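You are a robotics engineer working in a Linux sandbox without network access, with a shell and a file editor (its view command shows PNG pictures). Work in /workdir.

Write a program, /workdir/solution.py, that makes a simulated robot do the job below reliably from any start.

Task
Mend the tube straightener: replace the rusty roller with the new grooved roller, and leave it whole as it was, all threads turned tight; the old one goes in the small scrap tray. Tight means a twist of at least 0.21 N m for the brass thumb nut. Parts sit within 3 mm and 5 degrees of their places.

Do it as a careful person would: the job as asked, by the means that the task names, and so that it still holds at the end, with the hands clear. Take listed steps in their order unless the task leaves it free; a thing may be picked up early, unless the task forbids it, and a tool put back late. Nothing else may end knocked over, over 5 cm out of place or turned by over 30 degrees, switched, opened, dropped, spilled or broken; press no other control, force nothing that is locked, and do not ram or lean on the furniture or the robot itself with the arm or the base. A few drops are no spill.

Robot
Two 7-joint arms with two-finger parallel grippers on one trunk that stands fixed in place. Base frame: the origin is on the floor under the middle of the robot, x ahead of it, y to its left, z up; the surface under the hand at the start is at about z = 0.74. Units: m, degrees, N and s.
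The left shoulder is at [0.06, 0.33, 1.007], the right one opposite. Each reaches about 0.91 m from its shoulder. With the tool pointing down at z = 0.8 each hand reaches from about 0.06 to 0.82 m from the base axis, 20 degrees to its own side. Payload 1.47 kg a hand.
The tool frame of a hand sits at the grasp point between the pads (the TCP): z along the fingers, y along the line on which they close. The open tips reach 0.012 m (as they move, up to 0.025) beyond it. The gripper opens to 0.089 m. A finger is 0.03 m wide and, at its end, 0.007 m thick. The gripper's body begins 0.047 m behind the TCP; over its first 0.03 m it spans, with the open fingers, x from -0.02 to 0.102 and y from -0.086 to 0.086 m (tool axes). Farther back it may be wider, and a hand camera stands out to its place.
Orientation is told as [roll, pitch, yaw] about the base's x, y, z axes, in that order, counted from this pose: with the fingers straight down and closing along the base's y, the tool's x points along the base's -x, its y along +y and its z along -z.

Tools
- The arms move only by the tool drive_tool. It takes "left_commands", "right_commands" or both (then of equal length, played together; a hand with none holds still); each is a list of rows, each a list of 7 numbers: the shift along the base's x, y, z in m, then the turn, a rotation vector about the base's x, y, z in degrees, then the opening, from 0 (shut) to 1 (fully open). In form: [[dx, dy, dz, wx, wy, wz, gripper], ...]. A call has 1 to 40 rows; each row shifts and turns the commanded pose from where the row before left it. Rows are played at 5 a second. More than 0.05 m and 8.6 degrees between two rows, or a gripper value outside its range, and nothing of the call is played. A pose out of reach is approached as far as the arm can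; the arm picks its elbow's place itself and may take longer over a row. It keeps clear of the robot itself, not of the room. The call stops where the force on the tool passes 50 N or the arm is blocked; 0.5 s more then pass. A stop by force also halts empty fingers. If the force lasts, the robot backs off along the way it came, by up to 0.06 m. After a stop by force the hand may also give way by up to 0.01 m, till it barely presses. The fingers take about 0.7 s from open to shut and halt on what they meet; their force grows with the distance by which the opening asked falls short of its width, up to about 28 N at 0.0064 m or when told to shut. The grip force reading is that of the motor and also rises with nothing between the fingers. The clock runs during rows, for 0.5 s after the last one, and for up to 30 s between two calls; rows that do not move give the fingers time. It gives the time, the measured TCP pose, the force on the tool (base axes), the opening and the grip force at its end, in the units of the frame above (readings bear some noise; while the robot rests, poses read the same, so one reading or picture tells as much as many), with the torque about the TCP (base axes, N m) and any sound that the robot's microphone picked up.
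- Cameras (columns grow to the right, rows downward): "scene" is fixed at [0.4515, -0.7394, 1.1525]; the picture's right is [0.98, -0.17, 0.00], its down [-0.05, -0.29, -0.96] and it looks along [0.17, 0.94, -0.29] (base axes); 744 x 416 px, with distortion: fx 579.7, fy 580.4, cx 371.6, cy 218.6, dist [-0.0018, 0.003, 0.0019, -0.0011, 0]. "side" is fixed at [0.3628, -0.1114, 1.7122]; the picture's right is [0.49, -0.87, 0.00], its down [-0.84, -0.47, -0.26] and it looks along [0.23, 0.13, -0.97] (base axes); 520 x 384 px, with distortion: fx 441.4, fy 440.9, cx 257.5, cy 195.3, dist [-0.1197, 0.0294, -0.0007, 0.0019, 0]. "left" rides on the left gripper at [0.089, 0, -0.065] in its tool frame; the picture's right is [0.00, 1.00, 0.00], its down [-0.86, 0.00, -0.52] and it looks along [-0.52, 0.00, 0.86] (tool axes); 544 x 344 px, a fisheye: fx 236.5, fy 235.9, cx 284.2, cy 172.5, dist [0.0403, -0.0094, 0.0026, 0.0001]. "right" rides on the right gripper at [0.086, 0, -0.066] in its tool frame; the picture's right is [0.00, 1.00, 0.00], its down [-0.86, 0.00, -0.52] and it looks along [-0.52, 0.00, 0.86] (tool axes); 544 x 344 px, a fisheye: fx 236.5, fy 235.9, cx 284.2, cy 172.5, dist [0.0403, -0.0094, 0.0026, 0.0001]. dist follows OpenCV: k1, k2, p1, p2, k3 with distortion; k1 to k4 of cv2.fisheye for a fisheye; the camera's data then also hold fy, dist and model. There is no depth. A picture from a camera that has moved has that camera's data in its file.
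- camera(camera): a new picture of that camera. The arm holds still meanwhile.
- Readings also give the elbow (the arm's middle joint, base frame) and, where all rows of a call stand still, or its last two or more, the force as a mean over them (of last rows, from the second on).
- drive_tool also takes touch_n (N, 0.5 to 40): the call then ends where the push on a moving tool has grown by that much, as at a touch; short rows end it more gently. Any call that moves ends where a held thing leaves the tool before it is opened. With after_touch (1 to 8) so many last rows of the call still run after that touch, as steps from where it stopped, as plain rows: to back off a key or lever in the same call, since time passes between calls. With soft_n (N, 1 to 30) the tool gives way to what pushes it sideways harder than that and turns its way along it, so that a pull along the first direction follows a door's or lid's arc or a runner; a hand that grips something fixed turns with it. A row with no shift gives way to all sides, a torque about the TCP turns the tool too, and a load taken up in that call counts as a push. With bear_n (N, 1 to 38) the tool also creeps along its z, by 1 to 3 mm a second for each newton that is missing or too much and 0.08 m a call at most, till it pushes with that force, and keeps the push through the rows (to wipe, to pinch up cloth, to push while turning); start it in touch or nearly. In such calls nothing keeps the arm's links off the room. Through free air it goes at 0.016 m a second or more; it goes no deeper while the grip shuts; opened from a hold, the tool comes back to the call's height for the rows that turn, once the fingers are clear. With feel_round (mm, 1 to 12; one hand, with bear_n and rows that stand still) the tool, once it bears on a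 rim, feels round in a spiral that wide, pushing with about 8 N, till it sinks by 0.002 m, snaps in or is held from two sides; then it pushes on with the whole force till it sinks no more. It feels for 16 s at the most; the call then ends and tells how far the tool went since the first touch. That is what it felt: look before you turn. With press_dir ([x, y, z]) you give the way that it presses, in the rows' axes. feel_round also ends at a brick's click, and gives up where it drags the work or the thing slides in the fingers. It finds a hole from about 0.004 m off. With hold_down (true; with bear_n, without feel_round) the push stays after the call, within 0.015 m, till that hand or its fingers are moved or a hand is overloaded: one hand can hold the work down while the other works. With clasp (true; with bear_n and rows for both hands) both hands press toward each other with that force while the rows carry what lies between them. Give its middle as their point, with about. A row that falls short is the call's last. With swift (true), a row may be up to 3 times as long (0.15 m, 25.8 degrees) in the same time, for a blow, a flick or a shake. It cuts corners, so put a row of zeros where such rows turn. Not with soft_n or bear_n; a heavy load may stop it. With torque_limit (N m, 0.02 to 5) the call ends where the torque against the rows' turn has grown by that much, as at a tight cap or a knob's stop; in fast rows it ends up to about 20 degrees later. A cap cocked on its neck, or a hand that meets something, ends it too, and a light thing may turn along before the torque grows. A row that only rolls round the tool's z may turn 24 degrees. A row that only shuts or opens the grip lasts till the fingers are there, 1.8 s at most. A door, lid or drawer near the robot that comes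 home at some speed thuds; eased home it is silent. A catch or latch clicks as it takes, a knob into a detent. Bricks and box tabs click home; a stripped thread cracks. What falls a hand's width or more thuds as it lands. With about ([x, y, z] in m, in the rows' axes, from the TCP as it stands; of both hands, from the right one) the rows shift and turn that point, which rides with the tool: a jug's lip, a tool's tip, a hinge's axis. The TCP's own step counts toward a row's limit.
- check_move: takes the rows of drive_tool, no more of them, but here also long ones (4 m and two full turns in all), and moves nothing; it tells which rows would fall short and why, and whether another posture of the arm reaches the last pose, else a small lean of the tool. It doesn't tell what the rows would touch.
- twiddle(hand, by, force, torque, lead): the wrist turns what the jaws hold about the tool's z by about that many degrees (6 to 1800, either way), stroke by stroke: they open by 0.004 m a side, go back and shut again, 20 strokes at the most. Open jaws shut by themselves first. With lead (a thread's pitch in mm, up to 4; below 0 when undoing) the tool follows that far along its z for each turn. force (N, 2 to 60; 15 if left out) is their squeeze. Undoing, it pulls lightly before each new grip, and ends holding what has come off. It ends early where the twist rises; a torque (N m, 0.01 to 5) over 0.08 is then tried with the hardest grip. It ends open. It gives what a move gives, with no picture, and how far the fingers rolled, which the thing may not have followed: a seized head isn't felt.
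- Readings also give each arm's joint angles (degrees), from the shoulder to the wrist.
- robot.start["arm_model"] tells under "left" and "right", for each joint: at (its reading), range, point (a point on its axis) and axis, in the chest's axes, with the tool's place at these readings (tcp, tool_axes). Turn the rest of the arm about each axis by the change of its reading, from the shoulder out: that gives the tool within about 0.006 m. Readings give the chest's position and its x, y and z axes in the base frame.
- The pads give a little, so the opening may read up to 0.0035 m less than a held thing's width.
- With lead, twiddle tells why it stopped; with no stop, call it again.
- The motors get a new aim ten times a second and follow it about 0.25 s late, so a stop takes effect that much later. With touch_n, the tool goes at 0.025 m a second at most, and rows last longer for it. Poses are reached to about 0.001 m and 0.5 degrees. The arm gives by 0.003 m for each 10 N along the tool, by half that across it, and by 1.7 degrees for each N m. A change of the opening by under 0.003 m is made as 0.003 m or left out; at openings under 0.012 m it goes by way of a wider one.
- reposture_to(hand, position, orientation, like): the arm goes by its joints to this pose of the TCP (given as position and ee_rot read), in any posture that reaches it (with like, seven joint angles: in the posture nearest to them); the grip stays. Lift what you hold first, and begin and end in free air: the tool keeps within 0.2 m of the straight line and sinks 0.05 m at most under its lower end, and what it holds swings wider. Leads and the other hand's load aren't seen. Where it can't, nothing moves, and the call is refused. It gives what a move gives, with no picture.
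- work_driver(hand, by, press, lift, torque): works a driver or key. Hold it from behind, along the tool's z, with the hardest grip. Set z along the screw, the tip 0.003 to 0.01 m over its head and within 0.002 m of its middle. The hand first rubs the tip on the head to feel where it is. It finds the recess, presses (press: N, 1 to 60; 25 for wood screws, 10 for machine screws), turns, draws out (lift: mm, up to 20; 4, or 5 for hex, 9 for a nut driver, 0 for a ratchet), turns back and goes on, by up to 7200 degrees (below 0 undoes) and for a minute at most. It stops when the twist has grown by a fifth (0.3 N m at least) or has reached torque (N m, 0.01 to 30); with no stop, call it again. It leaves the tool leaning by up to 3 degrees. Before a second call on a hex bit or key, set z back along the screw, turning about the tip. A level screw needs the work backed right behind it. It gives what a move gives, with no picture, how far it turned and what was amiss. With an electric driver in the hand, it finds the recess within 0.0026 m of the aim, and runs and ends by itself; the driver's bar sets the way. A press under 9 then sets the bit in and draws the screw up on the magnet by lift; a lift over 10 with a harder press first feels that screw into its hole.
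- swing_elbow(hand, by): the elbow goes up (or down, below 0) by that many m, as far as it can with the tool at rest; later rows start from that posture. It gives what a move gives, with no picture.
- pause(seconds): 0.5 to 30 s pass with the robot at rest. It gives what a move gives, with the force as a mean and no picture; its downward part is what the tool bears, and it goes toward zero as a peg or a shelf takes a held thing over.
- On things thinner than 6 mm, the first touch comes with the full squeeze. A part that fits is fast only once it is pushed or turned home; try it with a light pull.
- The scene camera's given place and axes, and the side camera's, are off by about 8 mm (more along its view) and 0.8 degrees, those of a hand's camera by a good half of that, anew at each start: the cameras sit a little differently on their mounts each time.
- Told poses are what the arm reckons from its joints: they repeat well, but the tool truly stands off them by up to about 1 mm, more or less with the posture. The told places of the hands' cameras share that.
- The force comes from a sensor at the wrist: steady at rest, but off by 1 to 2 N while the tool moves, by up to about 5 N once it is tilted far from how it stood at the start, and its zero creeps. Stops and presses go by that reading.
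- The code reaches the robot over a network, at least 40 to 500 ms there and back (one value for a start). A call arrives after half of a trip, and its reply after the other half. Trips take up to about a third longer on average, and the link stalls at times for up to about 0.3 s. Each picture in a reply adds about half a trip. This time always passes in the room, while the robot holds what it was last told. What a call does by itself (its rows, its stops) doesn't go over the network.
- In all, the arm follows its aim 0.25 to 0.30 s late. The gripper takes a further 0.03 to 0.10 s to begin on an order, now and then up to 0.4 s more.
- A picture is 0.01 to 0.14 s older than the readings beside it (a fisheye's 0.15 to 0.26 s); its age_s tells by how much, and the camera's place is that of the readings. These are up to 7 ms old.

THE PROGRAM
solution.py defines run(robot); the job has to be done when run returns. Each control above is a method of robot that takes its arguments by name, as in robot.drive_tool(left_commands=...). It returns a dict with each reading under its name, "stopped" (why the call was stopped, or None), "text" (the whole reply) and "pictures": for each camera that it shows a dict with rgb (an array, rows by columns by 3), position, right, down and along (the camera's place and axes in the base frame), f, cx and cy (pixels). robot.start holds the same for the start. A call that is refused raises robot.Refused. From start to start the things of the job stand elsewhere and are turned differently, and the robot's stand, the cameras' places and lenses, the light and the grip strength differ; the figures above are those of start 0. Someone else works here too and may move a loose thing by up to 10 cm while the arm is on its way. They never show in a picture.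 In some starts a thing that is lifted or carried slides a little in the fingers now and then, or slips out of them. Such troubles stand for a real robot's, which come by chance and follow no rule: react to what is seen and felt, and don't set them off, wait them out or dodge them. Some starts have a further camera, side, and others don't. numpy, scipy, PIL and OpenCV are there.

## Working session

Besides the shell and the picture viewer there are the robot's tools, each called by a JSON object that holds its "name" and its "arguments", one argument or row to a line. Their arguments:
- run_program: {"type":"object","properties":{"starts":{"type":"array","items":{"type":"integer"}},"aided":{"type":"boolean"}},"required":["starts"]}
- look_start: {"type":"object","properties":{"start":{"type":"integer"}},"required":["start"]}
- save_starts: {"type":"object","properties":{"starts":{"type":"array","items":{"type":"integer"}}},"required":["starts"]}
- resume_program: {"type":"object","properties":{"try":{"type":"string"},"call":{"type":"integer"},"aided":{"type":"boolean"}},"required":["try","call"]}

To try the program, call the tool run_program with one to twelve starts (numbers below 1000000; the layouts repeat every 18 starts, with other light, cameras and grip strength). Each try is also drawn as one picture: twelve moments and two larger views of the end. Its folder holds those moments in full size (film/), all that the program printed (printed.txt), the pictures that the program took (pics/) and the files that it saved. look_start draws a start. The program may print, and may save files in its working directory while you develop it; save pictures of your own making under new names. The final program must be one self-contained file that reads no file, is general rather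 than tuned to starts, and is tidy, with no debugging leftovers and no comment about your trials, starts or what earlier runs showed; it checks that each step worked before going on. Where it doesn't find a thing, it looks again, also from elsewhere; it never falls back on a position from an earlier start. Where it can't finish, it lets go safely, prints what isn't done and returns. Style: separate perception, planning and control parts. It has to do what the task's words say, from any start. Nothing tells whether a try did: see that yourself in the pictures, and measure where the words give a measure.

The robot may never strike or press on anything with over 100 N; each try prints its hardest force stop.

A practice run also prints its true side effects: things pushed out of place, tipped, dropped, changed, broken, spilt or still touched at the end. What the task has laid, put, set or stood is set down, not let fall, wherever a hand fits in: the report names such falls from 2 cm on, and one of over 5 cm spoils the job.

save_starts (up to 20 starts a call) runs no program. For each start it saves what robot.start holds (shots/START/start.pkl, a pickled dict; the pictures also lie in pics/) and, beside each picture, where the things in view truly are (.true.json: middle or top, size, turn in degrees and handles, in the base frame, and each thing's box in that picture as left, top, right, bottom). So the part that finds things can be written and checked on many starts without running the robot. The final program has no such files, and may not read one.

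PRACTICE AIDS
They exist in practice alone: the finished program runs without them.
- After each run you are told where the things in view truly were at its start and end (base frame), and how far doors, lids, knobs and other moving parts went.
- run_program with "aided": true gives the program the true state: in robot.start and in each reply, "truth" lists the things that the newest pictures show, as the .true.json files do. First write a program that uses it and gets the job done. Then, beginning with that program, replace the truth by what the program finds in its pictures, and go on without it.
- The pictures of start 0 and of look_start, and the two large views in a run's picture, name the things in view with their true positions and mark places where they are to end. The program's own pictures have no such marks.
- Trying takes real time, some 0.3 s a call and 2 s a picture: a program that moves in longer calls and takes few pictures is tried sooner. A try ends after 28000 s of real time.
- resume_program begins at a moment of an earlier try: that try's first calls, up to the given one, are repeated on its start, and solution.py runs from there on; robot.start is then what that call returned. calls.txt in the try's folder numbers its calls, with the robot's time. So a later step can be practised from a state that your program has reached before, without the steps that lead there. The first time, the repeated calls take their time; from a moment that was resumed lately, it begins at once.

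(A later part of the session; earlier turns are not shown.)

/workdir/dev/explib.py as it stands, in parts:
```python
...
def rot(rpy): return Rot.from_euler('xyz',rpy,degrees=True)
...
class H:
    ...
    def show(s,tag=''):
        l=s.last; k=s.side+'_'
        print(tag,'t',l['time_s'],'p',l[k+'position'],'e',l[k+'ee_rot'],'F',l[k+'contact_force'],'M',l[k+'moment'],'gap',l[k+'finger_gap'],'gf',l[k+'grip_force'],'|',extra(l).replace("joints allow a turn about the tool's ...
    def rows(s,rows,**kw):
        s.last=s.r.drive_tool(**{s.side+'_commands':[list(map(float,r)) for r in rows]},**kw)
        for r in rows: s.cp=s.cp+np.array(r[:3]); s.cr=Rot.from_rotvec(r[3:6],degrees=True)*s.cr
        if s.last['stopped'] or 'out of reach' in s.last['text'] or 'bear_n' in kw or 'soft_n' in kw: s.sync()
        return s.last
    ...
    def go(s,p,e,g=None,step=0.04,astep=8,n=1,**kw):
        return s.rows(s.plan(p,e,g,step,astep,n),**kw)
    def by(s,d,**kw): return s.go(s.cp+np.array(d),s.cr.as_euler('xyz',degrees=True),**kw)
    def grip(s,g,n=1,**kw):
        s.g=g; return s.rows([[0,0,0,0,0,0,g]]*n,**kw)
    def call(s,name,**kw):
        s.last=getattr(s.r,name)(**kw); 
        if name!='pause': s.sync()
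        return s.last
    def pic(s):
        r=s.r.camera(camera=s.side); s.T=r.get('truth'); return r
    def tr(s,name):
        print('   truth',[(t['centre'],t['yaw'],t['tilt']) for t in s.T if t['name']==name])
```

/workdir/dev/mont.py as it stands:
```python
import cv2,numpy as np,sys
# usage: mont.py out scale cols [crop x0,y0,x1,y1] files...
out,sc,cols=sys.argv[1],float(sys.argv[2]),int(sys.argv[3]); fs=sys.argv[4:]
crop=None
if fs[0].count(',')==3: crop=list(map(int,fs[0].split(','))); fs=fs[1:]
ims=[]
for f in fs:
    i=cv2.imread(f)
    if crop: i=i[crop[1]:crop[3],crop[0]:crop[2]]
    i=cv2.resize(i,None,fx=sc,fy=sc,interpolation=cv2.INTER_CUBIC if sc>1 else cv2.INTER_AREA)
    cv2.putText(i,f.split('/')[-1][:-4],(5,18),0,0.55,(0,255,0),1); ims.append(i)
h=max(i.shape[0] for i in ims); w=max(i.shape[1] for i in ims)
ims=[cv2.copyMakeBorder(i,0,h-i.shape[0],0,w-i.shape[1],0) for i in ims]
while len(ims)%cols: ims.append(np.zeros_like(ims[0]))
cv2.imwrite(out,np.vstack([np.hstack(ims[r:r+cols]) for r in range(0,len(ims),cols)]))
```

{"name": "run_program", "arguments": {
  "starts": [0],
  "aided": true
}}

```text
start 0: the program ran to its end; ended at 207 s after 18 calls; force stops 0; side effects: none; picture: runs/003_start0/film.png
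truly, at the start (base frame, m): grooved roller middle [0.564, -0.002, 0.783], turned -90.0 degrees; grooved roller middle [0.699, -0.118, 0.752], turned -36.0 degrees; grooved roller middle [0.564, -0.146, 0.783], turned -90.0 degrees; grooved roller middle [0.613, -0.038, 0.783], turned -90.0 degrees; grooved roller middle [0.613, -0.11, 0.783], turned -90.0 degrees; long tie bar middle [0.564, -0.074, 0.801], turned -90.0 degrees; short tie bar middle [0.613, -0.074, 0.801], turned -90.0 degrees; brass thumb nut middle [0.564, -0.002, 0.813], turned -90.0 degrees; brass thumb nut middle [0.564, -0.146, 0.813], turned -90.0 degrees; brass thumb nut middle [0.613, -0.038, 0.813], turned -90.0 degrees; brass thumb nut middle [0.613, -0.11, 0.813], turned -90.0 degrees; rusty roller middle [0.564, -0.074, 0.783], turned -90.0 degrees; strt scrap top [0.578, 0.206, 0.744], turned -112.0 degrees; small scrap tray middle [0.578, 0.206, 0.758], turned -112.0 degrees
truly, at the end (base frame, m): grooved roller middle [0.564, -0.002, 0.783], turned -90.0 degrees; grooved roller middle [0.699, -0.118, 0.752], turned -36.0 degrees; grooved roller middle [0.564, -0.146, 0.783], turned -90.0 degrees; grooved roller middle [0.613, -0.038, 0.783], turned -90.0 degrees; grooved roller middle [0.613, -0.11, 0.783], turned -90.0 degrees; long tie bar middle [0.564, -0.074, 0.801], turned -90.0 degrees; short tie bar middle [0.613, -0.074, 0.801], turned -90.0 degrees; brass thumb nut middle [0.564, -0.002, 0.813], turned -90.0 degrees; brass thumb nut middle [0.564, -0.146, 0.821], turned -88.0 degrees; brass thumb nut middle [0.613, -0.038, 0.813], turned -90.0 degrees; brass thumb nut middle [0.613, -0.11, 0.813], turned -90.0 degrees; rusty roller middle [0.564, -0.074, 0.783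], turned -90.0 degrees; strt scrap top [0.578, 0.206, 0.744], turned -112.0 degrees; small scrap tray middle [0.578, 0.206, 0.758], turned -112.0 degrees; leaflet middle [0.908, -0.003, 0.873], turned -77.0 degrees
[-0.3, 0.0, -30.2] F [-0.1, 0.0, 0.1] M [0.0, -0.03, 0.0] gap 0.0445 gf 0.0 | right : [340.0, -30.0]
grip t 5.0 p [0.5638, -0.1452, 0.8341] e [-0.2, -0.1, -30.1] F [0.9, 2.0, 0.0] M [0.01, -0.06, -0.1] gap 0.0296 gf 27.8 | right : [340.0, -30.0]
pause t 7.1 p [0.5638, -0.1452, 0.8341] e [-0.1, 0.0, -30.1] F [0.8, 2.2, 0.1] M [0.15, -0.02, -0.07] gap 0.0296 gf 27.7 | 
tw t 39.8 p [0.5638, -0.1456, 0.8351] e [-0.1, -0.4, -29.9] F [0.2, -0.2, -0.2] M [0.03, 0.03, 0.0] gap 0.0445 gf 0.0 | fingers rolled: -360.0 | strokes: 3
   truth [([0.564, -0.002, 0.813], -90.0, 0), ([0.564, -0.146, 0.814], -89.0, 0), ([0.613, -0.038, 0.813], -90.0, 0), ([0.613, -0.11, 0.813], -90.0, 0)]
[39.4, 23.1, -20.8, 111.3, 10.5, 47.2, -137.1]
tw t 73.5 p [0.5645, -0.1459, 0.8361] e [0.4, -0.7, -29.9] F [0.3, -0.1, -0.1] M [0.01, 0.04, 0.0] gap 0.0445 gf 0.1 | fingers rolled: -360.0 | strokes: 3
   truth [([0.564, -0.002, 0.813], -90.0, 0), ([0.564, -0.146, 0.816], -88.0, 0), ([0.613, -0.038, 0.813], -90.0, 0), ([0.613, -0.11, 0.813], -90.0, 0)]
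[20.4, 21.4, -0.3, 112.0, -0.3, 45.8, -129.8]
tw t 106.0 p [0.5643, -0.1461, 0.8374] e [1.0, -0.5, -29.3] F [0.0, 0.1, 0.0] M [-0.01, 0.0, 0.0] gap 0.0445 gf 0.0 | fingers rolled: -360.0 | strokes: 3
   truth [([0.564, -0.002, 0.813], -90.0, 0), ([0.564, -0.146, 0.817], -88.0, 0), ([0.613, -0.038, 0.813], -90.0, 0), ([0.613, -0.11, 0.813], -90.0, 0)]
[8.4, 21.5, 12.4, 112.3, -5.9, 45.7, -126.6]
tw t 138.8 p [0.5641, -0.1462, 0.8383] e [1.1, -0.5, -28.9] F [0.1, 0.0, 0.5] M [-0.01, 0.02, -0.01] gap 0.0445 gf 0.0 | fingers rolled: -360.0 | strokes: 3
   truth [([0.564, -0.002, 0.813], -90.0, 0), ([0.564, -0.146, 0.818], -87.0, 0), ([0.613, -0.038, 0.813], -90.0, 0), ([0.613, -0.11, 0.813], -90.0, 0)]
[-7.9, 23.9, 30.2, 112.0, -15.7, 47.0, -120.4]
tw t 172.0 p [0.5637, -0.1457, 0.8392] e [1.2, -0.3, -29.1] F [-0.1, -0.2, 0.3] M [0.03, -0.01, 0.0] gap 0.0445 gf 0.0 | fingers rolled: -360.0 | strokes: 3
   truth [([0.564, -0.002, 0.813], -90.0, 0), ([0.564, -0.146, 0.819], -88.0, 0), ([0.613, -0.038, 0.813], -90.0, 0), ([0.613, -0.11, 0.813], -90.0, 0)]
[-8.1, 23.7, 30.4, 112.1, -15.4, 47.0, -120.4]
tw t 206.2 p [0.5637, -0.1463, 0.8399] e [1.9, -0.2, -29.3] F [0.0, -0.1, 0.4] M [0.0, 0.01, 0.0] gap 0.0445 gf 0.0 | fingers rolled: -360.0 | strokes: 3
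   truth [([0.564, -0.002, 0.813], -90.0, 0), ([0.564, -0.146, 0.821], -88.0, 0), ([0.613, -0.038, 0.813], -90.0, 0), ([0.613, -0.11, 0.813], -90.0, 0)]
[-9.2, 23.5, 31.1, 112.7, -15.0, 46.3, -120.7]
```

```bash
cd /workdir; cat > dev/e1.py <<'E'
def run(robot):
    h=H(robot,'right')
    h.go([0.564,-0.146,0.8415],[0,0,-30],g=0.5); h.show()
    for i in range(8):
        r=h.call('twiddle',hand='right',by=-240,force=25,lead=-1.25); h.show('tw'); h.pic(); h.tr('brass thumb nut')
        if h.gap<0.035: break
    print(r['text'])
    h.g=0
    h.by([0,0,0.004]); h.show('up'); h.pic(); h.tr('brass thumb nut')
    h.by([0,0,0.02]); h.show('up'); h.pic(); h.tr('brass thumb nut')
E
cat dev/explib.py dev/e1.py > solution.py; tail -3 runs/003_start0/calls.txt
```

```text
16 172.2 s camera
17 206.2 s twiddle
18 206.4 s camera
```

{"name": "resume_program", "arguments": {
  "try": "003_start0",
  "call": 17,
  "aided": true
}}

```text
start 0: the program ran to its end; ended at 331 s after 11 calls; force stops 0; side effects: strt nut1 is still touched; picture: runs/004_start0/film.png
truly, at the start (base frame, m): grooved roller middle [0.564, -0.002, 0.783], turned -90.0 degrees; grooved roller middle [0.699, -0.118, 0.752], turned -36.0 degrees; grooved roller middle [0.564, -0.146, 0.783], turned -90.0 degrees; grooved roller middle [0.613, -0.038, 0.783], turned -90.0 degrees; grooved roller middle [0.613, -0.11, 0.783], turned -90.0 degrees; long tie bar middle [0.564, -0.074, 0.801], turned -90.0 degrees; short tie bar middle [0.613, -0.074, 0.801], turned -90.0 degrees; brass thumb nut middle [0.564, -0.002, 0.813], turned -90.0 degrees; brass thumb nut middle [0.564, -0.146, 0.813], turned -90.0 degrees; brass thumb nut middle [0.613, -0.038, 0.813], turned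 -90.0 degrees; brass thumb nut middle [0.613, -0.11, 0.813], turned -90.0 degrees; rusty roller middle [0.564, -0.074, 0.783], turned -90.0 degrees; strt scrap top [0.578, 0.206, 0.744], turned -112.0 degrees; small scrap tray middle [0.578, 0.206, 0.758], turned -112.0 degrees
truly, at the end (base frame, m): grooved roller middle [0.564, -0.002, 0.783], turned -90.0 degrees; grooved roller middle [0.699, -0.118, 0.752], turned -36.0 degrees; grooved roller middle [0.564, -0.146, 0.783], turned -90.0 degrees; grooved roller middle [0.613, -0.038, 0.783], turned -90.0 degrees; grooved roller middle [0.613, -0.11, 0.783], turned -90.0 degrees; long tie bar middle [0.564, -0.074, 0.801], turned -90.0 degrees; short tie bar middle [0.613, -0.074, 0.801], turned -90.0 degrees; brass thumb nut middle [0.564, -0.002, 0.813], turned -90.0 degrees; brass thumb nut middle [0.563, -0.146, 0.85], turned -1.0 degrees; brass thumb nut middle [0.613, -0.038, 0.813], turned -90.0 degrees; brass thumb nut middle [0.613, -0.11, 0.813], turned -90.0 degrees; rusty roller middle [0.564, -0.074, 0.783], turned -90.0 degrees; strt scrap top [0.578, 0.206, 0.744], turned -112.0 degrees; small scrap tray middle [0.578, 0.206, 0.758], turned -112.0 degrees; leaflet middle [0.908, -0.003, 0.873], turned -77.0 degrees
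-0.01, 0.0] gap 0.0445 gf 0.0 | right : [340.0, -80.0]
tw t 236.1 p [0.5639, -0.146, 0.8405] e [-0.1, 0.0, 28.1] F [0.3, 0.1, 0.2] M [-0.01, 0.05, 0.0] gap 0.0445 gf 0.1 | fingers rolled: -240.0 | strokes: 3
   truth [([0.564, -0.002, 0.813], -90.0, 0), ([0.564, -0.146, 0.821], -85.0, 0), ([0.613, -0.038, 0.813], -90.0, 0), ([0.613, -0.11, 0.813], -90.0, 0)]
tw t 289.6 p [0.5645, -0.1453, 0.8399] e [0.2, -0.5, -107.8] F [-0.1, 0.1, 0.1] M [-0.02, 0.0, -0.02] gap 0.0445 gf 0.0 | fingers rolled: -185.0 | strokes: 6 | stopped: it turns too hard, or the strokes slip, at about 0.47 N m
   truth [([0.564, -0.002, 0.813], -90.0, 0), ([0.564, -0.146, 0.821], -89.0, 0), ([0.613, -0.038, 0.813], -90.0, 0), ([0.613, -0.11, 0.813], -90.0, 0)]
tw t 328.3 p [0.5634, -0.1458, 0.8455] e [0.4, -0.3, -108.1] F [0.0, 0.3, -0.7] M [-0.04, 0.0, -0.01] gap 0.0296 gf 27.7 | fingers rolled: -240.0 | strokes: 6 | stopped: it has come off its thread and is still held
   truth [([0.564, -0.002, 0.813], -90.0, 0), ([0.563, -0.146, 0.826], -1.0, 0), ([0.613, -0.038, 0.813], -90.0, 0), ([0.613, -0.11, 0.813], -90.0, 0)]
time_s: 328.3
left_position: [0.4284, 0.1759, 1.0497]
left_ee_rot: [0.1, 0.0, 0.0]
left_contact_force: [-0.4, 0.0, -0.3]
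left_moment: [-0.01, -0.06, 0.0]
left_finger_gap: 0.0889
left_grip_force: 0.1
left_joint angles: [39.3, -16.0, -14.4, 119.3, -4.1, 76.3, -153.6]
left_elbow: [0.0439, 0.3601, 1.3031]
right_position: [0.5634, -0.1458, 0.8455]
right_ee_rot: [0.4, -0.3, -108.1]
right_contact_force: [0.0, 0.3, -0.7]
right_moment: [-0.04, 0.0, -0.01]
right_finger_gap: 0.0296
right_grip_force: 27.7
right_joint angles: [4.6, 21.6, 17.0, 110.9, -8.9, 48.6, -45.4]
right_elbow: [0.213, -0.3022, 1.2611]
chest position: [0.0001, 0.0002, 1.0071]
chest axes: [[1.0, 0.0, 0.0], [0.0, 1.0, 0.0], [0.0, 0.0, 1.0]]
fingers rolled: -240.0
strokes: 6
stopped: it has come off its thread and is still held
up t 329.5 p [0.5633, -0.1459, 0.8498] e [0.4, -0.3, -108.1] F [0.3, 0.2, -0.9] M [-0.03, 0.04, -0.01] gap 0.0296 gf 28.2 | right : [260.0, -160.0]
   truth [([0.564, -0.002, 0.813], -90.0, 0), ([0.563, -0.146, 0.83], -1.0, 0), ([0.613, -0.038, 0.813], -90.0, 0), ([0.613, -0.11, 0.813], -90.0, 0)]
up t 330.7 p [0.5631, -0.1454, 0.8693] e [0.4, -0.3, -108.1] F [0.1, 0.3, -0.4] M [-0.06, 0.02, -0.01] gap 0.0296 gf 28.0 | right : [230.0, -160.0]
   truth [([0.564, -0.002, 0.813], -90.0, 0), ([0.563, -0.146, 0.85], -1.0, 0), ([0.613, -0.038, 0.813], -90.0, 0), ([0.613, -0.11, 0.813], -90.0, 0)]
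```

```bash
cd /workdir; cat > dev/e1.py <<'E'
def run(robot):
    h=H(robot,'right')
    z=0.8405
    for k in range(3):
        h.go([0.564,-0.146,z],[0,0,-120],g=0.45,astep=8); h.show('back')
        h.grip(0); h.show('grip')
        for i in range(4):
            h.rows([[0,0,1.25e-3*15/360,0,0,15,0]]*3); z+=1.25e-3/8
            h.show('turn'); h.pic(); h.tr('brass thumb nut')
            h.rows([[0,0,0.0005,0,0,0,0]]*2); h.show('   pull')
            h.rows([[0,0,-0.0005,0,0,0,0]]*2)
        h.grip(0.45)
E
cat dev/explib.py dev/e1.py > solution.py; sed -i 's/for t in s.T if t\[.name.\]==name\]/for t in s.T if t["name"]==name and t["centre"][0]<0.59]/' solution.py
```

```text
(no output)
```

{"name": "resume_program", "arguments": {
  "try": "003_start0",
  "call": 15,
  "aided": true
}}

```text
start 0: the program ran to its end; ended at 241 s after 57 calls; force stops 0; side effects: none; picture: runs/005_start0/film.png
truly, at the start (base frame, m): grooved roller middle [0.564, -0.002, 0.783], turned -90.0 degrees; grooved roller middle [0.699, -0.118, 0.752], turned -36.0 degrees; grooved roller middle [0.564, -0.146, 0.783], turned -90.0 degrees; grooved roller middle [0.613, -0.038, 0.783], turned -90.0 degrees; grooved roller middle [0.613, -0.11, 0.783], turned -90.0 degrees; long tie bar middle [0.564, -0.074, 0.801], turned -90.0 degrees; short tie bar middle [0.613, -0.074, 0.801], turned -90.0 degrees; brass thumb nut middle [0.564, -0.002, 0.813], turned -90.0 degrees; brass thumb nut middle [0.564, -0.146, 0.813], turned -90.0 degrees; brass thumb nut middle [0.613, -0.038, 0.813], turned -90.0 degrees; brass thumb nut middle [0.613, -0.11, 0.813], turned -90.0 degrees; rusty roller middle [0.564, -0.074, 0.783], turned -90.0 degrees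; strt scrap top [0.578, 0.206, 0.744], turned -112.0 degrees; small scrap tray middle [0.578, 0.206, 0.758], turned -112.0 degrees
truly, at the end (base frame, m): grooved roller middle [0.564, -0.002, 0.783], turned -90.0 degrees; grooved roller middle [0.699, -0.118, 0.752], turned -36.0 degrees; grooved roller middle [0.564, -0.146, 0.783], turned -90.0 degrees; grooved roller middle [0.613, -0.038, 0.783], turned -90.0 degrees; grooved roller middle [0.613, -0.11, 0.783], turned -90.0 degrees; long tie bar middle [0.564, -0.074, 0.801], turned -90.0 degrees; short tie bar middle [0.613, -0.074, 0.801], turned -90.0 degrees; brass thumb nut middle [0.564, -0.002, 0.813], turned -90.0 degrees; brass thumb nut middle [0.563, -0.146, 0.821], turned 93.0 degrees; brass thumb nut middle [0.613, -0.038, 0.813], turned -90.0 degrees; brass thumb nut middle [0.613, -0.11, 0.813], turned -90.0 degrees; rusty roller middle [0.564, -0.074, 0.783], turned -90.0 degrees; strt scrap top [0.578, 0.206, 0.744], turned -112.0 degrees; small scrap tray middle [0.578, 0.206, 0.758], turned -112.0 degrees; leaflet middle [0.908, -0.003, 0.873], turned -77.0 degrees
0.841] e [0.3, -0.3, 14.2] F [8.2, 6.8, 0.0] M [-0.06, -0.18, -0.04] gap 0.0296 gf 27.6 | right : [310.0, -40.0]
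   truth [([0.564, -0.002, 0.813], -90.0, 0), ([0.564, -0.146, 0.82], -133.0, 0)]
   pull t 211.4 p [0.5659, -0.1455, 0.841] e [0.4, -0.4, 14.3] F [9.3, 8.2, -1.5] M [-0.02, -0.21, -0.02] gap 0.0296 gf 27.6 | right : [310.0, -40.0]
turn t 213.9 p [0.5645, -0.1448, 0.8417] e [0.1, -0.6, 59.5] F [5.5, 7.7, 0.1] M [0.19, -0.11, 0.0] gap 0.0296 gf 27.8 | right : [350.0, 0.0]
   truth [([0.564, -0.002, 0.813], -90.0, 0), ([0.563, -0.146, 0.821], -88.0, 0)]
   pull t 215.3 p [0.5645, -0.1447, 0.842] e [0.0, -0.5, 59.4] F [5.8, 7.0, 0.2] M [0.15, -0.12, 0.0] gap 0.0296 gf 27.8 | right : [350.0, 0.0]
back t 223.2 p [0.5637, -0.148, 0.8417] e [0.3, 0.1, -121.2] F [-0.2, -0.1, 0.2] M [0.02, -0.02, -0.01] gap 0.0395 gf 0.2 | right : [170.0, -180.0]
grip t 224.4 p [0.5634, -0.1476, 0.8417] e [0.3, 0.1, -120.8] F [-1.3, 0.9, 0.6] M [0.02, 0.05, 0.0] gap 0.0296 gf 28.2 | right : [170.0, -180.0]
turn t 225.7 p [0.564, -0.1478, 0.8417] e [0.3, 0.1, -76.0] F [0.5, 0.0, 0.3] M [0.03, 0.04, 0.0] gap 0.0296 gf 27.3 | right : [220.0, -130.0]
   truth [([0.564, -0.002, 0.813], -90.0, 0), ([0.563, -0.146, 0.821], -42.0, 0)]
   pull t 227.1 p [0.564, -0.148, 0.842] e [0.3, 0.1, -76.1] F [0.1, -0.3, -0.3] M [0.05, -0.01, 0.0] gap 0.0296 gf 27.8 | right : [220.0, -130.0]
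turn t 229.6 p [0.5649, -0.1472, 0.842] e [0.5, -0.2, -30.7] F [4.6, 3.6, 0.3] M [0.07, -0.1, -0.01] gap 0.0296 gf 27.6 | right : [260.0, -90.0]
   truth [([0.564, -0.002, 0.813], -90.0, 0), ([0.563, -0.146, 0.821], 4.0, 0)]
   pull t 230.9 p [0.5649, -0.1473, 0.843] e [0.6, -0.3, -30.8] F [6.7, 3.6, -0.5] M [0.08, -0.12, -0.02] gap 0.0296 gf 27.6 | right : [260.0, -90.0]
turn t 233.4 p [0.5655, -0.1459, 0.843] e [0.7, -0.3, 13.8] F [6.9, 5.5, 0.4] M [0.18, -0.16, -0.01] gap 0.0296 gf 28.0 | right : [310.0, -40.0]
   truth [([0.564, -0.002, 0.813], -90.0, 0), ([0.563, -0.146, 0.822], 48.0, 0)]
   pull t 234.8 p [0.5655, -0.1458, 0.8431] e [0.5, -0.3, 14.0] F [7.1, 5.6, -0.9] M [0.11, -0.15, -0.01] gap 0.0296 gf 27.8 | right : [310.0, -40.0]
turn t 237.2 p [0.5647, -0.1449, 0.8432] e [0.2, -0.4, 59.3] F [5.7, 7.2, -0.5] M [0.13, -0.12, 0.0] gap 0.0296 gf 27.7 | right : [350.0, 0.0]
   truth [([0.564, -0.002, 0.813], -90.0, 0), ([0.563, -0.146, 0.822], 94.0, 0)]
   pull t 238.6 p [0.5647, -0.1449, 0.8434] e [0.1, -0.4, 59.3] F [5.4, 7.2, -0.5] M [0.15, -0.16, 0.0] gap 0.0296 gf 27.9 | right : [350.0, 0.0]
```

```bash
cd /workdir; cat runs/005_start0/printed.txt | cut -c1-200 | sed 's/(\[0.564, -0.002, 0.813\], -90.0, 0), //'
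```

```text
back t 175.1 p [0.5636, -0.1465, 0.8401] e [0.2, 0.0, -120.0] F [0.1, -0.3, 0.4] M [0.03, 0.02, 0.0] gap 0.0403 gf 0.1 | right : [250.0, -170.0]
grip t 176.2 p [0.5639, -0.1463, 0.8403] e [0.2, 0.1, -119.8] F [0.9, -0.3, 0.1] M [0.01, 0.01, 0.01] gap 0.0296 gf 28.3 | right : [250.0, -170.0]
turn t 177.5 p [0.5641, -0.1462, 0.8405] e [0.3, -0.1, -74.7] F [2.9, 0.2, 0.3] M [-0.03, 0.03, -0.04] gap 0.0296 gf 27.5 | right : [270.0, -130.0]
   truth [([0.564, -0.146, 0.819], -42.0, 0)]
   pull t 179.0 p [0.5641, -0.1462, 0.8405] e [0.3, -0.1, -74.7] F [3.6, 0.6, -0.2] M [-0.04, 0.0, -0.03] gap 0.0296 gf 27.4 | right : [270.0, -130.0]
turn t 181.4 p [0.5645, -0.146, 0.8406] e [0.2, -0.2, -29.7] F [4.2, 0.5, 0.4] M [-0.03, 0.03, -0.03] gap 0.0296 gf 28.4 | right : [340.0, -80.0]
   truth [([0.564, -0.146, 0.82], 3.0, 0)]
   pull t 182.8 p [0.5645, -0.146, 0.8406] e [0.2, -0.2, -29.7] F [4.3, 0.4, 0.2] M [-0.05, 0.04, -0.03] gap 0.0296 gf 28.1 | right : [340.0, -80.0]
turn t 185.2 p [0.5648, -0.1458, 0.8408] e [-0.1, -0.2, 15.1] F [3.4, 0.2, -0.5] M [-0.05, -0.04, -0.03] gap 0.0296 gf 27.9 | right : [360.0, -40.0]
   truth [([0.564, -0.146, 0.82], 47.0, 0)]
   pull t 186.6 p [0.5648, -0.1458, 0.8408] e [0.0, -0.1, 15.3] F [4.2, 0.9, -2.4] M [-0.13, -0.19, -0.04] gap 0.0296 gf 27.7 | right : [360.0, -40.0]
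turn t 190.5 p [0.5644, -0.1457, 0.8402] e [0.0, -0.3, 59.6] F [0.9, 5.3, 0.1] M [0.05, -0.19, -0.01] gap 0.0296 gf 28.0 | right : [350.0, 0.0]
   truth [([0.564, -0.146, 0.82], 92.0, 0)]
   pull t 192.1 p [0.5644, -0.1457, 0.8402] e [0.0, -0.3, 59.6] F [2.2, 6.2, -2.0] M [0.05, -0.17, -0.01] gap 0.0296 gf 27.6 | right : [350.0, 0.0]
back t 200.0 p [0.5637, -0.1481, 0.8406] e [0.3, -0.1, -120.9] F [-0.1, -0.1, 0.1] M [0.02, -0.01, 0.0] gap 0.0395 gf 0.2 | right : [170.0, -180.0]
grip t 201.1 p [0.5629, -0.1476, 0.8406] e [0.2, -0.1, -120.7] F [-2.4, 0.7, 0.5] M [0.03, 0.07, 0.02] gap 0.0296 gf 27.8 | right : [170.0, -180.0]
turn t 202.4 p [0.5644, -0.1477, 0.8409] e [0.2, -0.1, -75.9] F [3.5, 0.8, 0.3] M [0.0, -0.03, -0.03] gap 0.0296 gf 28.0 | right : [220.0, -130.0]
   truth [([0.564, -0.146, 0.82], 137.0, 0)]
   pull t 203.8 p [0.5644, -0.1477, 0.8409] e [0.2, -0.1, -75.9] F [3.4, 0.8, -1.3] M [0.02, 0.0, -0.03] gap 0.0296 gf 27.9 | right : [220.0, -130.0]
turn t 206.2 p [0.5655, -0.147, 0.8408] e [0.3, -0.2, -30.8] F [7.2, 4.0, 0.4] M [-0.1, 0.03, -0.05] gap 0.0296 gf 27.6 | right : [260.0, -90.0]
   truth [([0.564, -0.146, 0.82], -178.0, 0)]
   pull t 207.6 p [0.5655, -0.147, 0.8408] e [0.2, -0.3, -30.8] F [7.5, 3.8, -1.1] M [-0.07, -0.01, -0.04] gap 0.0296 gf 28.1 | right : [260.0, -90.0]
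turn t 210.1 p [0.566, -0.1454, 0.841] e [0.3, -0.3, 14.2] F [8.2, 6.8, 0.0] M [-0.06, -0.18, -0.04] gap 0.0296 gf 27.6 | right : [310.0, -40.0]
   truth [([0.564, -0.146, 0.82], -133.0, 0)]
   pull t 211.4 p [0.5659, -0.1455, 0.841] e [0.4, -0.4, 14.3] F [9.3, 8.2, -1.5] M [-0.02, -0.21, -0.02] gap 0.0296 gf 27.6 | right : [310.0, -40.0]
turn t 213.9 p [0.5645, -0.1448, 0.8417] e [0.1, -0.6, 59.5] F [5.5, 7.7, 0.1] M [0.19, -0.11, 0.0] gap 0.0296 gf 27.8 | right : [350.0, 0.0]
   truth [([0.563, -0.146, 0.821], -88.0, 0)]
   pull t 215.3 p [0.5645, -0.1447, 0.842] e [0.0, -0.5, 59.4] F [5.8, 7.0, 0.2] M [0.15, -0.12, 0.0] gap 0.0296 gf 27.8 | right : [350.0, 0.0]
back t 223.2 p [0.5637, -0.148, 0.8417] e [0.3, 0.1, -121.2] F [-0.2, -0.1, 0.2] M [0.02, -0.02, -0.01] gap 0.0395 gf 0.2 | right : [170.0, -180.0]
grip t 224.4 p [0.5634, -0.1476, 0.8417] e [0.3, 0.1, -120.8] F [-1.3, 0.9, 0.6] M [0.02, 0.05, 0.0] gap 0.0296 gf 28.2 | right : [170.0, -180.0]
turn t 225.7 p [0.564, -0.1478, 0.8417] e [0.3, 0.1, -76.0] F [0.5, 0.0, 0.3] M [0.03, 0.04, 0.0] gap 0.0296 gf 27.3 | right : [220.0, -130.0]
   truth [([0.563, -0.146, 0.821], -42.0, 0)]
   pull t 227.1 p [0.564, -0.148, 0.842] e [0.3, 0.1, -76.1] F [0.1, -0.3, -0.3] M [0.05, -0.01, 0.0] gap 0.0296 gf 27.8 | right : [220.0, -130.0]
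turn t 229.6 p [0.5649, -0.1472, 0.842] e [0.5, -0.2, -30.7] F [4.6, 3.6, 0.3] M [0.07, -0.1, -0.01] gap 0.0296 gf 27.6 | right : [260.0, -90.0]
   truth [([0.563, -0.146, 0.821], 4.0, 0)]
   pull t 230.9 p [0.5649, -0.1473, 0.843] e [0.6, -0.3, -30.8] F [6.7, 3.6, -0.5] M [0.08, -0.12, -0.02] gap 0.0296 gf 27.6 | right : [260.0, -90.0]
turn t 233.4 p [0.5655, -0.1459, 0.843] e [0.7, -0.3, 13.8] F [6.9, 5.5, 0.4] M [0.18, -0.16, -0.01] gap 0.0296 gf 28.0 | right : [310.0, -40.0]
   truth [([0.563, -0.146, 0.822], 48.0, 0)]
   pull t 234.8 p [0.5655, -0.1458, 0.8431] e [0.5, -0.3, 14.0] F [7.1, 5.6, -0.9] M [0.11, -0.15, -0.01] gap 0.0296 gf 27.8 | right : [310.0, -40.0]
turn t 237.2 p [0.5647, -0.1449, 0.8432] e [0.2, -0.4, 59.3] F [5.7, 7.2, -0.5] M [0.13, -0.12, 0.0] gap 0.0296 gf 27.7 | right : [350.0, 0.0]
   truth [([0.563, -0.146, 0.822], 94.0, 0)]
   pull t 238.6 p [0.5647, -0.1449, 0.8434] e [0.1, -0.4, 59.3] F [5.4, 7.2, -0.5] M [0.15, -0.16, 0.0] gap 0.0296 gf 27.9 | right : [350.0, 0.0]
```

```bash
cd /workdir; cat > dev/e1.py <<'E'
def run(robot):
    h=H(robot,'right'); out=open('log.txt','w')
    def e(tag):
        w=(rot(h.e)*h.cr.inv()).as_rotvec(degrees=True)
        print(tag,'err mm',np.round((h.p-h.cp)*1e3,1),'deg',np.round(w,1),'t',h.last['time_s'],'elb',h.last['right_elbow'][2],file=out)
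    P=np.array([0.564,-0.146,0.88])
    h.go(P,[0,0,-30],g=0.45); e('arrive')
    h.call('pause',seconds=2); e('pause')
    h.grip(0.45,n=3); e('still')
    for ax in range(3):
        for sg in (1,1,1,1,1,-1,-1,-1,-1,-1):
            d=np.zeros(3); d[ax]=sg*0.0004; h.by(d); e('ax%d %+d  pos %s'%(ax,sg,np.round((h.p-P)*1e3,1)))
    for k in range(3):
        h.by([0,0,0.03]); e('up')
        h.by([0,0,-0.03]); e('down')
    for k in range(2):
        h.by([0,0,0.03],step=0.003); e('up slow')
        h.by([0,0,-0.03],step=0.003); e('down slow')
    for k in range(2):
        h.rows([[0,0,0,0,0,-20,0.45]]*6); e('roll-')
        h.rows([[0,0,0,0,0,20,0.45]]*6); e('roll+')
    for k in range(2):
        h.rows([[0,0,0,0,0,-8,0.45]]*15); e('roll- slow')
        h.rows([[0,0,0,0,0,8,0.45]]*15); e('roll+ slow')
    h.by([0.05,0,0]); e('x+'); h.by([-0.05,0,0]); e('x-');h.by([0,0.05,0]); e('y+'); h.by([0,-0.05,0]); e('y-')
E
cat dev/explib.py dev/e1.py > solution.py
```

```text
(no output)
```

{"name": "run_program", "arguments": {
  "starts": [0]
}}

```text
start 0: the program ran to its end; ended at 78 s after 55 calls; force stops 0; side effects: none; picture: runs/006_start0/film.png
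truly, at the start (base frame, m): grooved roller middle [0.564, -0.002, 0.783], turned -90.0 degrees; grooved roller middle [0.699, -0.118, 0.752], turned -36.0 degrees; grooved roller middle [0.564, -0.146, 0.783], turned -90.0 degrees; grooved roller middle [0.613, -0.038, 0.783], turned -90.0 degrees; grooved roller middle [0.613, -0.11, 0.783], turned -90.0 degrees; long tie bar middle [0.564, -0.074, 0.801], turned -90.0 degrees; short tie bar middle [0.613, -0.074, 0.801], turned -90.0 degrees; brass thumb nut middle [0.564, -0.002, 0.813], turned -90.0 degrees; brass thumb nut middle [0.564, -0.146, 0.813], turned -90.0 degrees; brass thumb nut middle [0.613, -0.038, 0.813], turned -90.0 degrees; brass thumb nut middle [0.613, -0.11, 0.813], turned -90.0 degrees; rusty roller middle [0.564, -0.074, 0.783], turned -90.0 degrees; strt scrap top [0.578, 0.206, 0.744], turned -112.0 degrees; small scrap tray middle [0.578, 0.206, 0.758], turned -112.0 degrees
truly, at the end (base frame, m): grooved roller middle [0.564, -0.002, 0.783], turned -90.0 degrees; grooved roller middle [0.699, -0.118, 0.752], turned -36.0 degrees; grooved roller middle [0.564, -0.146, 0.783], turned -90.0 degrees; grooved roller middle [0.613, -0.038, 0.783], turned -90.0 degrees; grooved roller middle [0.613, -0.11, 0.783], turned -90.0 degrees; long tie bar middle [0.564, -0.074, 0.801], turned -90.0 degrees; short tie bar middle [0.613, -0.074, 0.801], turned -90.0 degrees; brass thumb nut middle [0.564, -0.002, 0.813], turned -90.0 degrees; brass thumb nut middle [0.564, -0.146, 0.813], turned -90.0 degrees; brass thumb nut middle [0.613, -0.038, 0.813], turned -90.0 degrees; brass thumb nut middle [0.613, -0.11, 0.813], turned -90.0 degrees; rusty roller middle [0.564, -0.074, 0.783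], turned -90.0 degrees; strt scrap top [0.578, 0.206, 0.744], turned -112.0 degrees; small scrap tray middle [0.578, 0.206, 0.758], turned -112.0 degrees; leaflet middle [0.908, -0.003, 0.873], turned -77.0 degrees
```

```bash
cd /workdir; cat runs/006_start0/log.txt
```

```text
arrive err mm [ 0.2 -0.7 -0.1] deg [-0.1  0.3  0. ] t 2.0 elb 1.2458
pause err mm [ 0.1 -0.5  0.2] deg [0.  0.2 0. ] t 4.7 elb 1.2458
still err mm [ 0.1 -0.5  0.2] deg [0.  0.2 0. ] t 6.0 elb 1.2458
ax0 +1  pos [ 0.1 -0.5  0.2] err mm [-0.3 -0.5  0.2] deg [0.  0.2 0. ] t 6.9 elb 1.2458
ax0 +1  pos [ 0.8 -0.7  0. ] err mm [ 0.  -0.7  0. ] deg [0.  0.2 0. ] t 7.8 elb 1.2458
ax0 +1  pos [ 0.7 -0.7  0.1] err mm [-0.5 -0.7  0.1] deg [0.  0.2 0. ] t 8.7 elb 1.2458
ax0 +1  pos [ 0.7 -0.7  0.1] err mm [-0.9 -0.7  0.1] deg [0.  0.2 0. ] t 9.7 elb 1.2458
ax0 +1  pos [ 2.3  0.3 -0.1] err mm [ 0.3  0.3 -0.1] deg [0.  0.2 0. ] t 10.6 elb 1.2449
ax0 -1  pos [ 2.2  0.2 -0.1] err mm [ 0.6  0.2 -0.1] deg [0.  0.2 0. ] t 11.5 elb 1.2449
ax0 -1  pos [ 1.2 -0.2  0.1] err mm [ 0.  -0.2  0.1] deg [0.  0.2 0. ] t 12.4 elb 1.245
ax0 -1  pos [ 1.3 -0.3  0. ] err mm [ 0.5 -0.3  0. ] deg [0.  0.2 0. ] t 13.3 elb 1.245
ax0 -1  pos [ 0.2 -0.1 -0.2] err mm [-0.2 -0.1 -0.2] deg [0.  0.2 0. ] t 14.2 elb 1.2461
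ax0 -1  pos [ 0.3 -0.1 -0.2] err mm [ 0.3 -0.1 -0.2] deg [0.  0.2 0. ] t 15.1 elb 1.2461
ax1 +1  pos [ 0.3 -0.1 -0.2] err mm [ 0.3 -0.5 -0.2] deg [0.  0.2 0. ] t 16.1 elb 1.2461
ax1 +1  pos [ 0.3 -0.1 -0.2] err mm [ 0.3 -0.9 -0.2] deg [0.  0.2 0. ] t 17.0 elb 1.2461
ax1 +1  pos [-0.5  1.  -0.1] err mm [-0.5 -0.2 -0.1] deg [0.  0.2 0. ] t 17.9 elb 1.2462
ax1 +1  pos [-0.4  0.9 -0.1] err mm [-0.4 -0.7 -0.1] deg [0.  0.2 0. ] t 18.9 elb 1.2462
ax1 +1  pos [-0.2  2.1 -0.2] err mm [-0.2  0.1 -0.2] deg [0.  0.2 0. ] t 19.8 elb 1.2461
ax1 -1  pos [-0.3  2.  -0.2] err mm [-0.3  0.4 -0.2] deg [0.  0.2 0. ] t 20.7 elb 1.2461
ax1 -1  pos [-0.5  0.9 -0.2] err mm [-0.5 -0.3 -0.2] deg [0.  0.2 0. ] t 21.6 elb 1.2461
ax1 -1  pos [-0.5  1.  -0.3] err mm [-0.5  0.2 -0.3] deg [0.  0.2 0. ] t 22.5 elb 1.2461
ax1 -1  pos [0.1 0.3 0. ] err mm [ 0.1 -0.1  0. ] deg [0.  0.2 0. ] t 23.4 elb 1.2461
ax1 -1  pos [-0.1 -0.5 -0.1] err mm [-0.1 -0.5 -0.1] deg [0.  0.2 0. ] t 24.3 elb 1.2461
ax2 +1  pos [-0.3 -0.6  1. ] err mm [-0.3 -0.6  0.6] deg [0.  0.2 0. ] t 25.2 elb 1.2471
ax2 +1  pos [-0.2 -0.5  1. ] err mm [-0.2 -0.5  0.2] deg [0.  0.2 0. ] t 26.1 elb 1.2471
ax2 +1  pos [-0.3 -0.5  1. ] err mm [-0.3 -0.5 -0.2] deg [0.  0.2 0. ] t 27.1 elb 1.2471
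ax2 +1  pos [-0.4 -0.7  1.8] err mm [-0.4 -0.7  0.2] deg [0.  0.2 0. ] t 28.0 elb 1.2471
ax2 +1  pos [-0.4 -0.7  1.6] err mm [-0.4 -0.7 -0.4] deg [0.  0.2 0. ] t 28.9 elb 1.2471
ax2 -1  pos [-0.4 -0.7  1.7] err mm [-0.4 -0.7  0.1] deg [0.  0.2 0. ] t 29.8 elb 1.2471
ax2 -1  pos [-0.4 -0.8  1.7] err mm [-0.4 -0.8  0.5] deg [0.  0.2 0. ] t 30.7 elb 1.2471
ax2 -1  pos [-0.3 -0.5  0.5] err mm [-0.3 -0.5 -0.3] deg [0.  0.2 0. ] t 31.6 elb 1.2469
ax2 -1  pos [-0.3 -0.5  0.7] err mm [-0.3 -0.5  0.3] deg [0.  0.2 0. ] t 32.5 elb 1.2469
ax2 -1  pos [-0.1 -0.7 -0.5] err mm [-0.1 -0.7 -0.5] deg [0.  0.2 0. ] t 33.4 elb 1.2469
up err mm [-0.4 -0.3 -0.2] deg [0.  0.2 0. ] t 34.3 elb 1.2551
down err mm [-0.5 -0.7  0.3] deg [0.  0.2 0. ] t 35.4 elb 1.2471
up err mm [-0.3  0.3  0.1] deg [ 0.1 -0.1 -0.1] t 36.4 elb 1.2559
down err mm [ 0.1 -0.6  0.4] deg [ 0.1 -0.1 -0.1] t 37.3 elb 1.247
up err mm [-0.1  0.1  0.3] deg [ 0.1 -0.2  0. ] t 38.2 elb 1.2549
down err mm [-0.2 -0.  -0.5] deg [ 0.1 -0.1 -0.1] t 39.2 elb 1.246
up slow err mm [-0.2 -0.2  0. ] deg [ 0.1 -0.1 -0.1] t 42.2 elb 1.2548
down slow err mm [-0.3 -0.4 -0.6] deg [ 0.1 -0.1 -0.1] t 45.1 elb 1.247
up slow err mm [ 0.  -0.1 -0.1] deg [ 0.1 -0.1 -0.1] t 48.0 elb 1.2549
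down slow err mm [-0.1 -0.1 -0.3] deg [ 0.1 -0.1 -0.1] t 50.9 elb 1.2471
roll- err mm [0.1 0.2 0.4] deg [-0.1 -0.  -0.3] t 52.8 elb 1.1978
roll+ err mm [-0.2  0.2 -0.1] deg [-0.3 -0.1  0.3] t 54.7 elb 1.2459
roll- err mm [-0.3  0.2  0.3] deg [ 0.  -0.1 -0.3] t 56.6 elb 1.198
roll+ err mm [-0.7 -0.  -0.4] deg [-0.2  0.1  0.1] t 58.5 elb 1.2459
roll- slow err mm [ 0.4 -0.9  0.5] deg [ 0.1 -0.2 -0.4] t 62.2 elb 1.197
roll+ slow err mm [ 0.7 -1.1  0.1] deg [-0.1 -0.   0.1] t 66.0 elb 1.2459
roll- slow err mm [-0.6 -0.5  0.1] deg [ 0.2  0.1 -0.2] t 69.7 elb 1.2001
roll+ slow err mm [-0.3 -0.2  0. ] deg [-0.1  0.2 -0.1] t 73.4 elb 1.2459
x+ err mm [ 0.3 -0.  -0.4] deg [-0.1  0.2 -0.2] t 74.5 elb 1.2181
x- err mm [-0.4 -0.  -0.2] deg [ 0.   0.  -0.3] t 75.6 elb 1.246
y+ err mm [ 0.1 -0.4 -0.3] deg [-0.2  0.1 -0.3] t 76.7 elb 1.2338
y- err mm [-0.4 -0.5  0. ] deg [0.  0.  0.1] t 78.0 elb 1.2462
```

```bash
cd /workdir; P=runs/004_start0/pics; ls $P/*right.png; python3 dev/mont.py view/a.png 3 3 190,100,380,300 $(ls $P/*right.png | tail -3) runs/003_start0/pics/00[1-9]_right.png
```

```text
runs/004_start0/pics/029_right.png
runs/004_start0/pics/032_right.png
runs/004_start0/pics/035_right.png
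runs/004_start0/pics/037_right.png
runs/004_start0/pics/039_right.png
```

View /workdir/view/a.png

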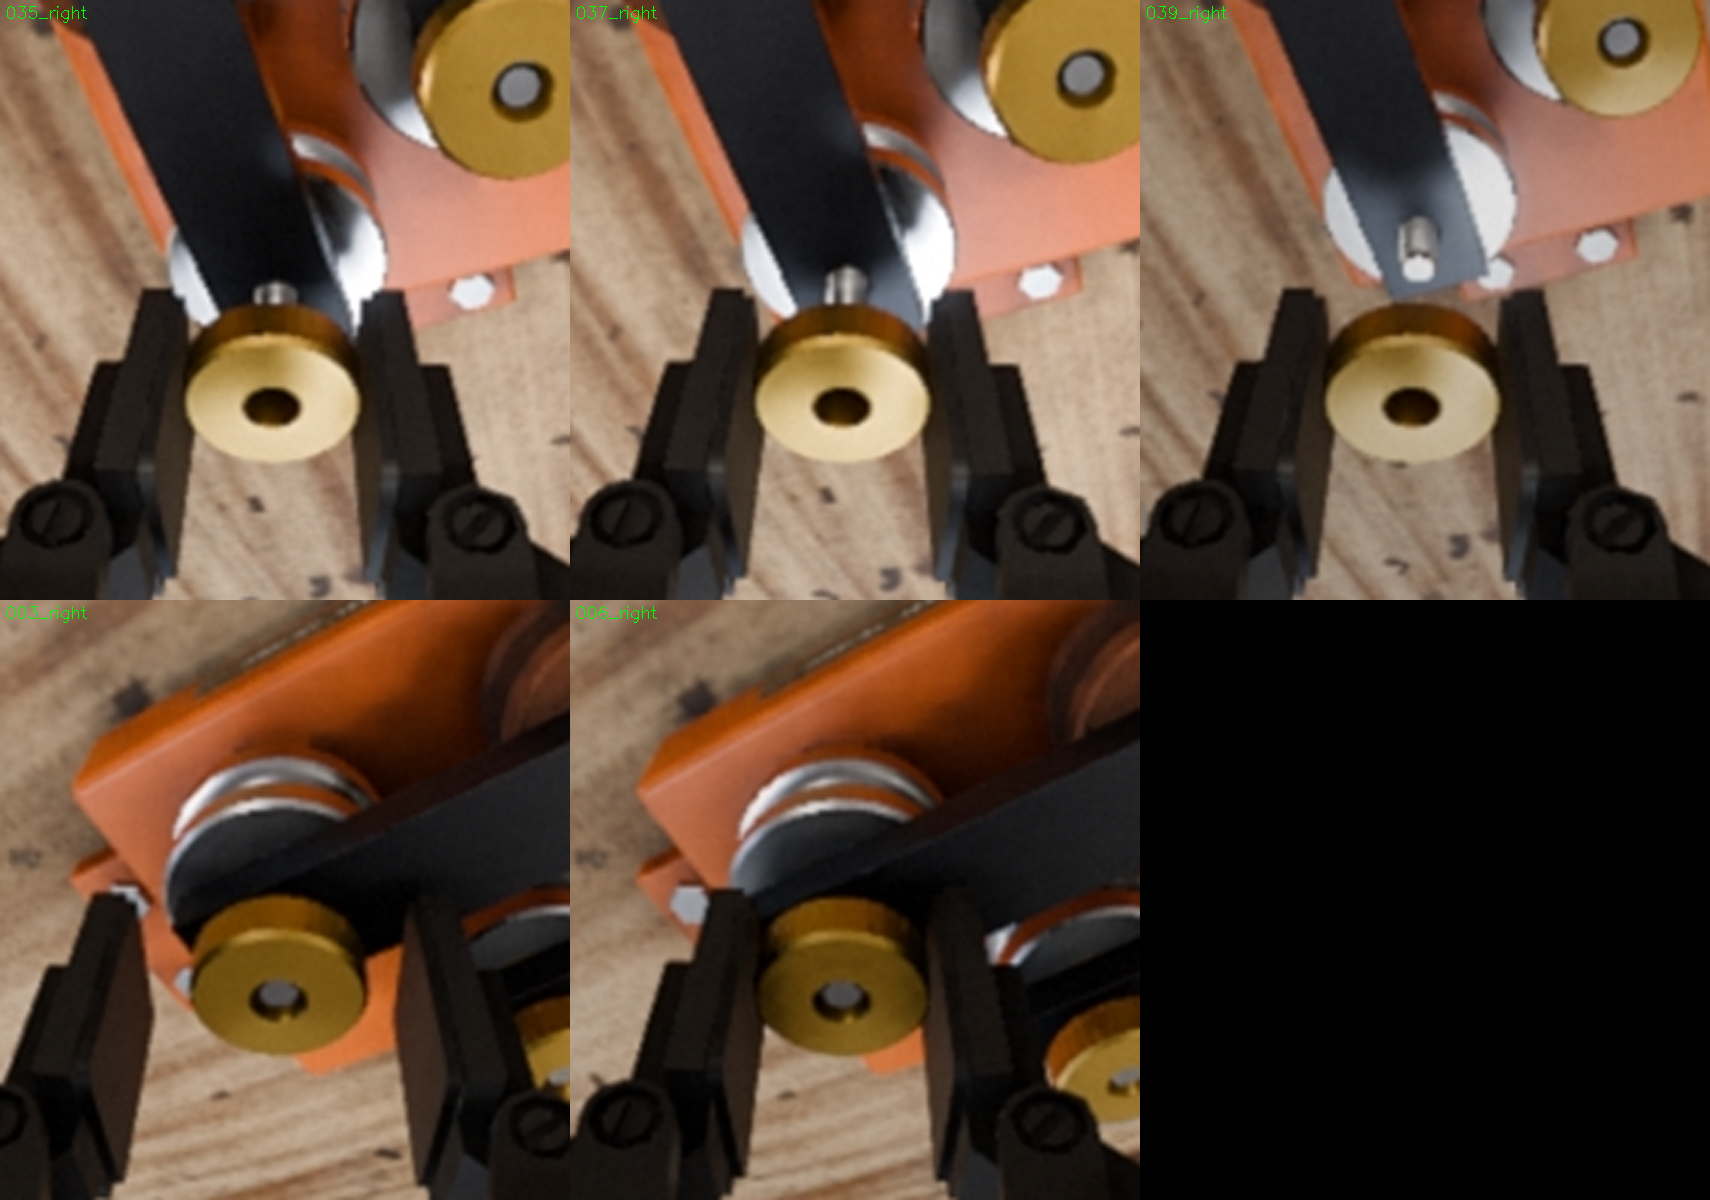

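```bash
cd /workdir; cat >> dev/explib.py <<'E'
import builtins
_LOG=open('log.txt','w')
def print(*a,**k): builtins.print(*a,file=_LOG,flush=True)
E
cat > dev/e1.py <<'E'
def put(h,x,y,z,e,gopen,zc=0.87):
    h.go([x,y,zc],e); h.go([x,y,z+0.008],e,step=0.02); h.show('over'); 
    h.go([x,y,z-0.006],e,step=0.001,touch_n=3); h.show('touch')
    h.grip(gopen); h.pic(); h.go([x,y,zc],e)
def run(robot):
    h=H(robot,'right'); h.g=0
    put(h,0.46,-0.2,0.768,[0,0,-90],0.5)
    h.go([0.564,-0.002,0.87],[0,0,-90],g=0.5); h.go([0.564,-0.002,0.834],[0,0,-90],step=0.01); h.show(); h.pic()
    h.call('twiddle',hand='right',by=-1800,force=25,lead=-1.25); h.show('tw'); h.pic(); h.tr('brass thumb nut')
    for i in range(3):
        h.call('twiddle',hand='right',by=-720,force=25,lead=-1.25); h.show('tw'); h.pic(); h.tr('brass thumb nut')
        if h.gap<0.035: break
    h.g=0; h.by([0,0,0.03],step=0.005); h.show()
    put(h,0.46,-0.14,0.768,[0,0,-90],0.5)
    h.go([0.564,-0.074,0.87],[0,0,-90],g=0.4); h.pic(); h.go([0.564,-0.074,0.8225],[0,0,-90],step=0.01); h.show(); h.pic()
    h.grip(0); h.show('bar'); h.pic()
    for i in range(4): h.by([0,0,0.005],step=0.002); h.show('lift')
    h.pic(); h.tr('long tie bar')
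    h.go([0.564,-0.074,0.87],[0,0,-90]); h.pic(); h.tr('long tie bar')
    put(h,0.46,-0.02,0.7665,[0,0,-90],0.4)
    h.go([0.564,-0.074,0.87],[0,0,-90],g=0.66); h.pic()
    h.go([0.564,-0.074,0.87],[0,0,0],g=0.66); h.pic()
    h.go([0.564,-0.074,0.798],[0,0,0],step=0.01); h.show(); h.pic()
    h.grip(0); h.show('roller'); h.pic()
    for i in range(4): h.by([0,0,0.01],step=0.003); h.show('lift')
    h.pic()
    h.go([0.564,-0.074,0.88],[0,0,0]); h.pic()
    put(h,0.46,-0.3,0.767,[0,0,0],0.66,zc=0.88)
    h.go([0.60,-0.074,0.86],[0,0,0],g=1); h.pic()
    h.go([0.564,-0.074,0.84],[0,0,0],g=1); h.pic()
    h.go([0.53,-0.074,0.84],[0,-35,0],g=1); h.pic()
E
cat dev/explib.py dev/e1.py > solution.py;  tail -2 runs/004_start0/calls.txt
```

```text
27 330.7 s drive_tool
28 330.9 s camera
```

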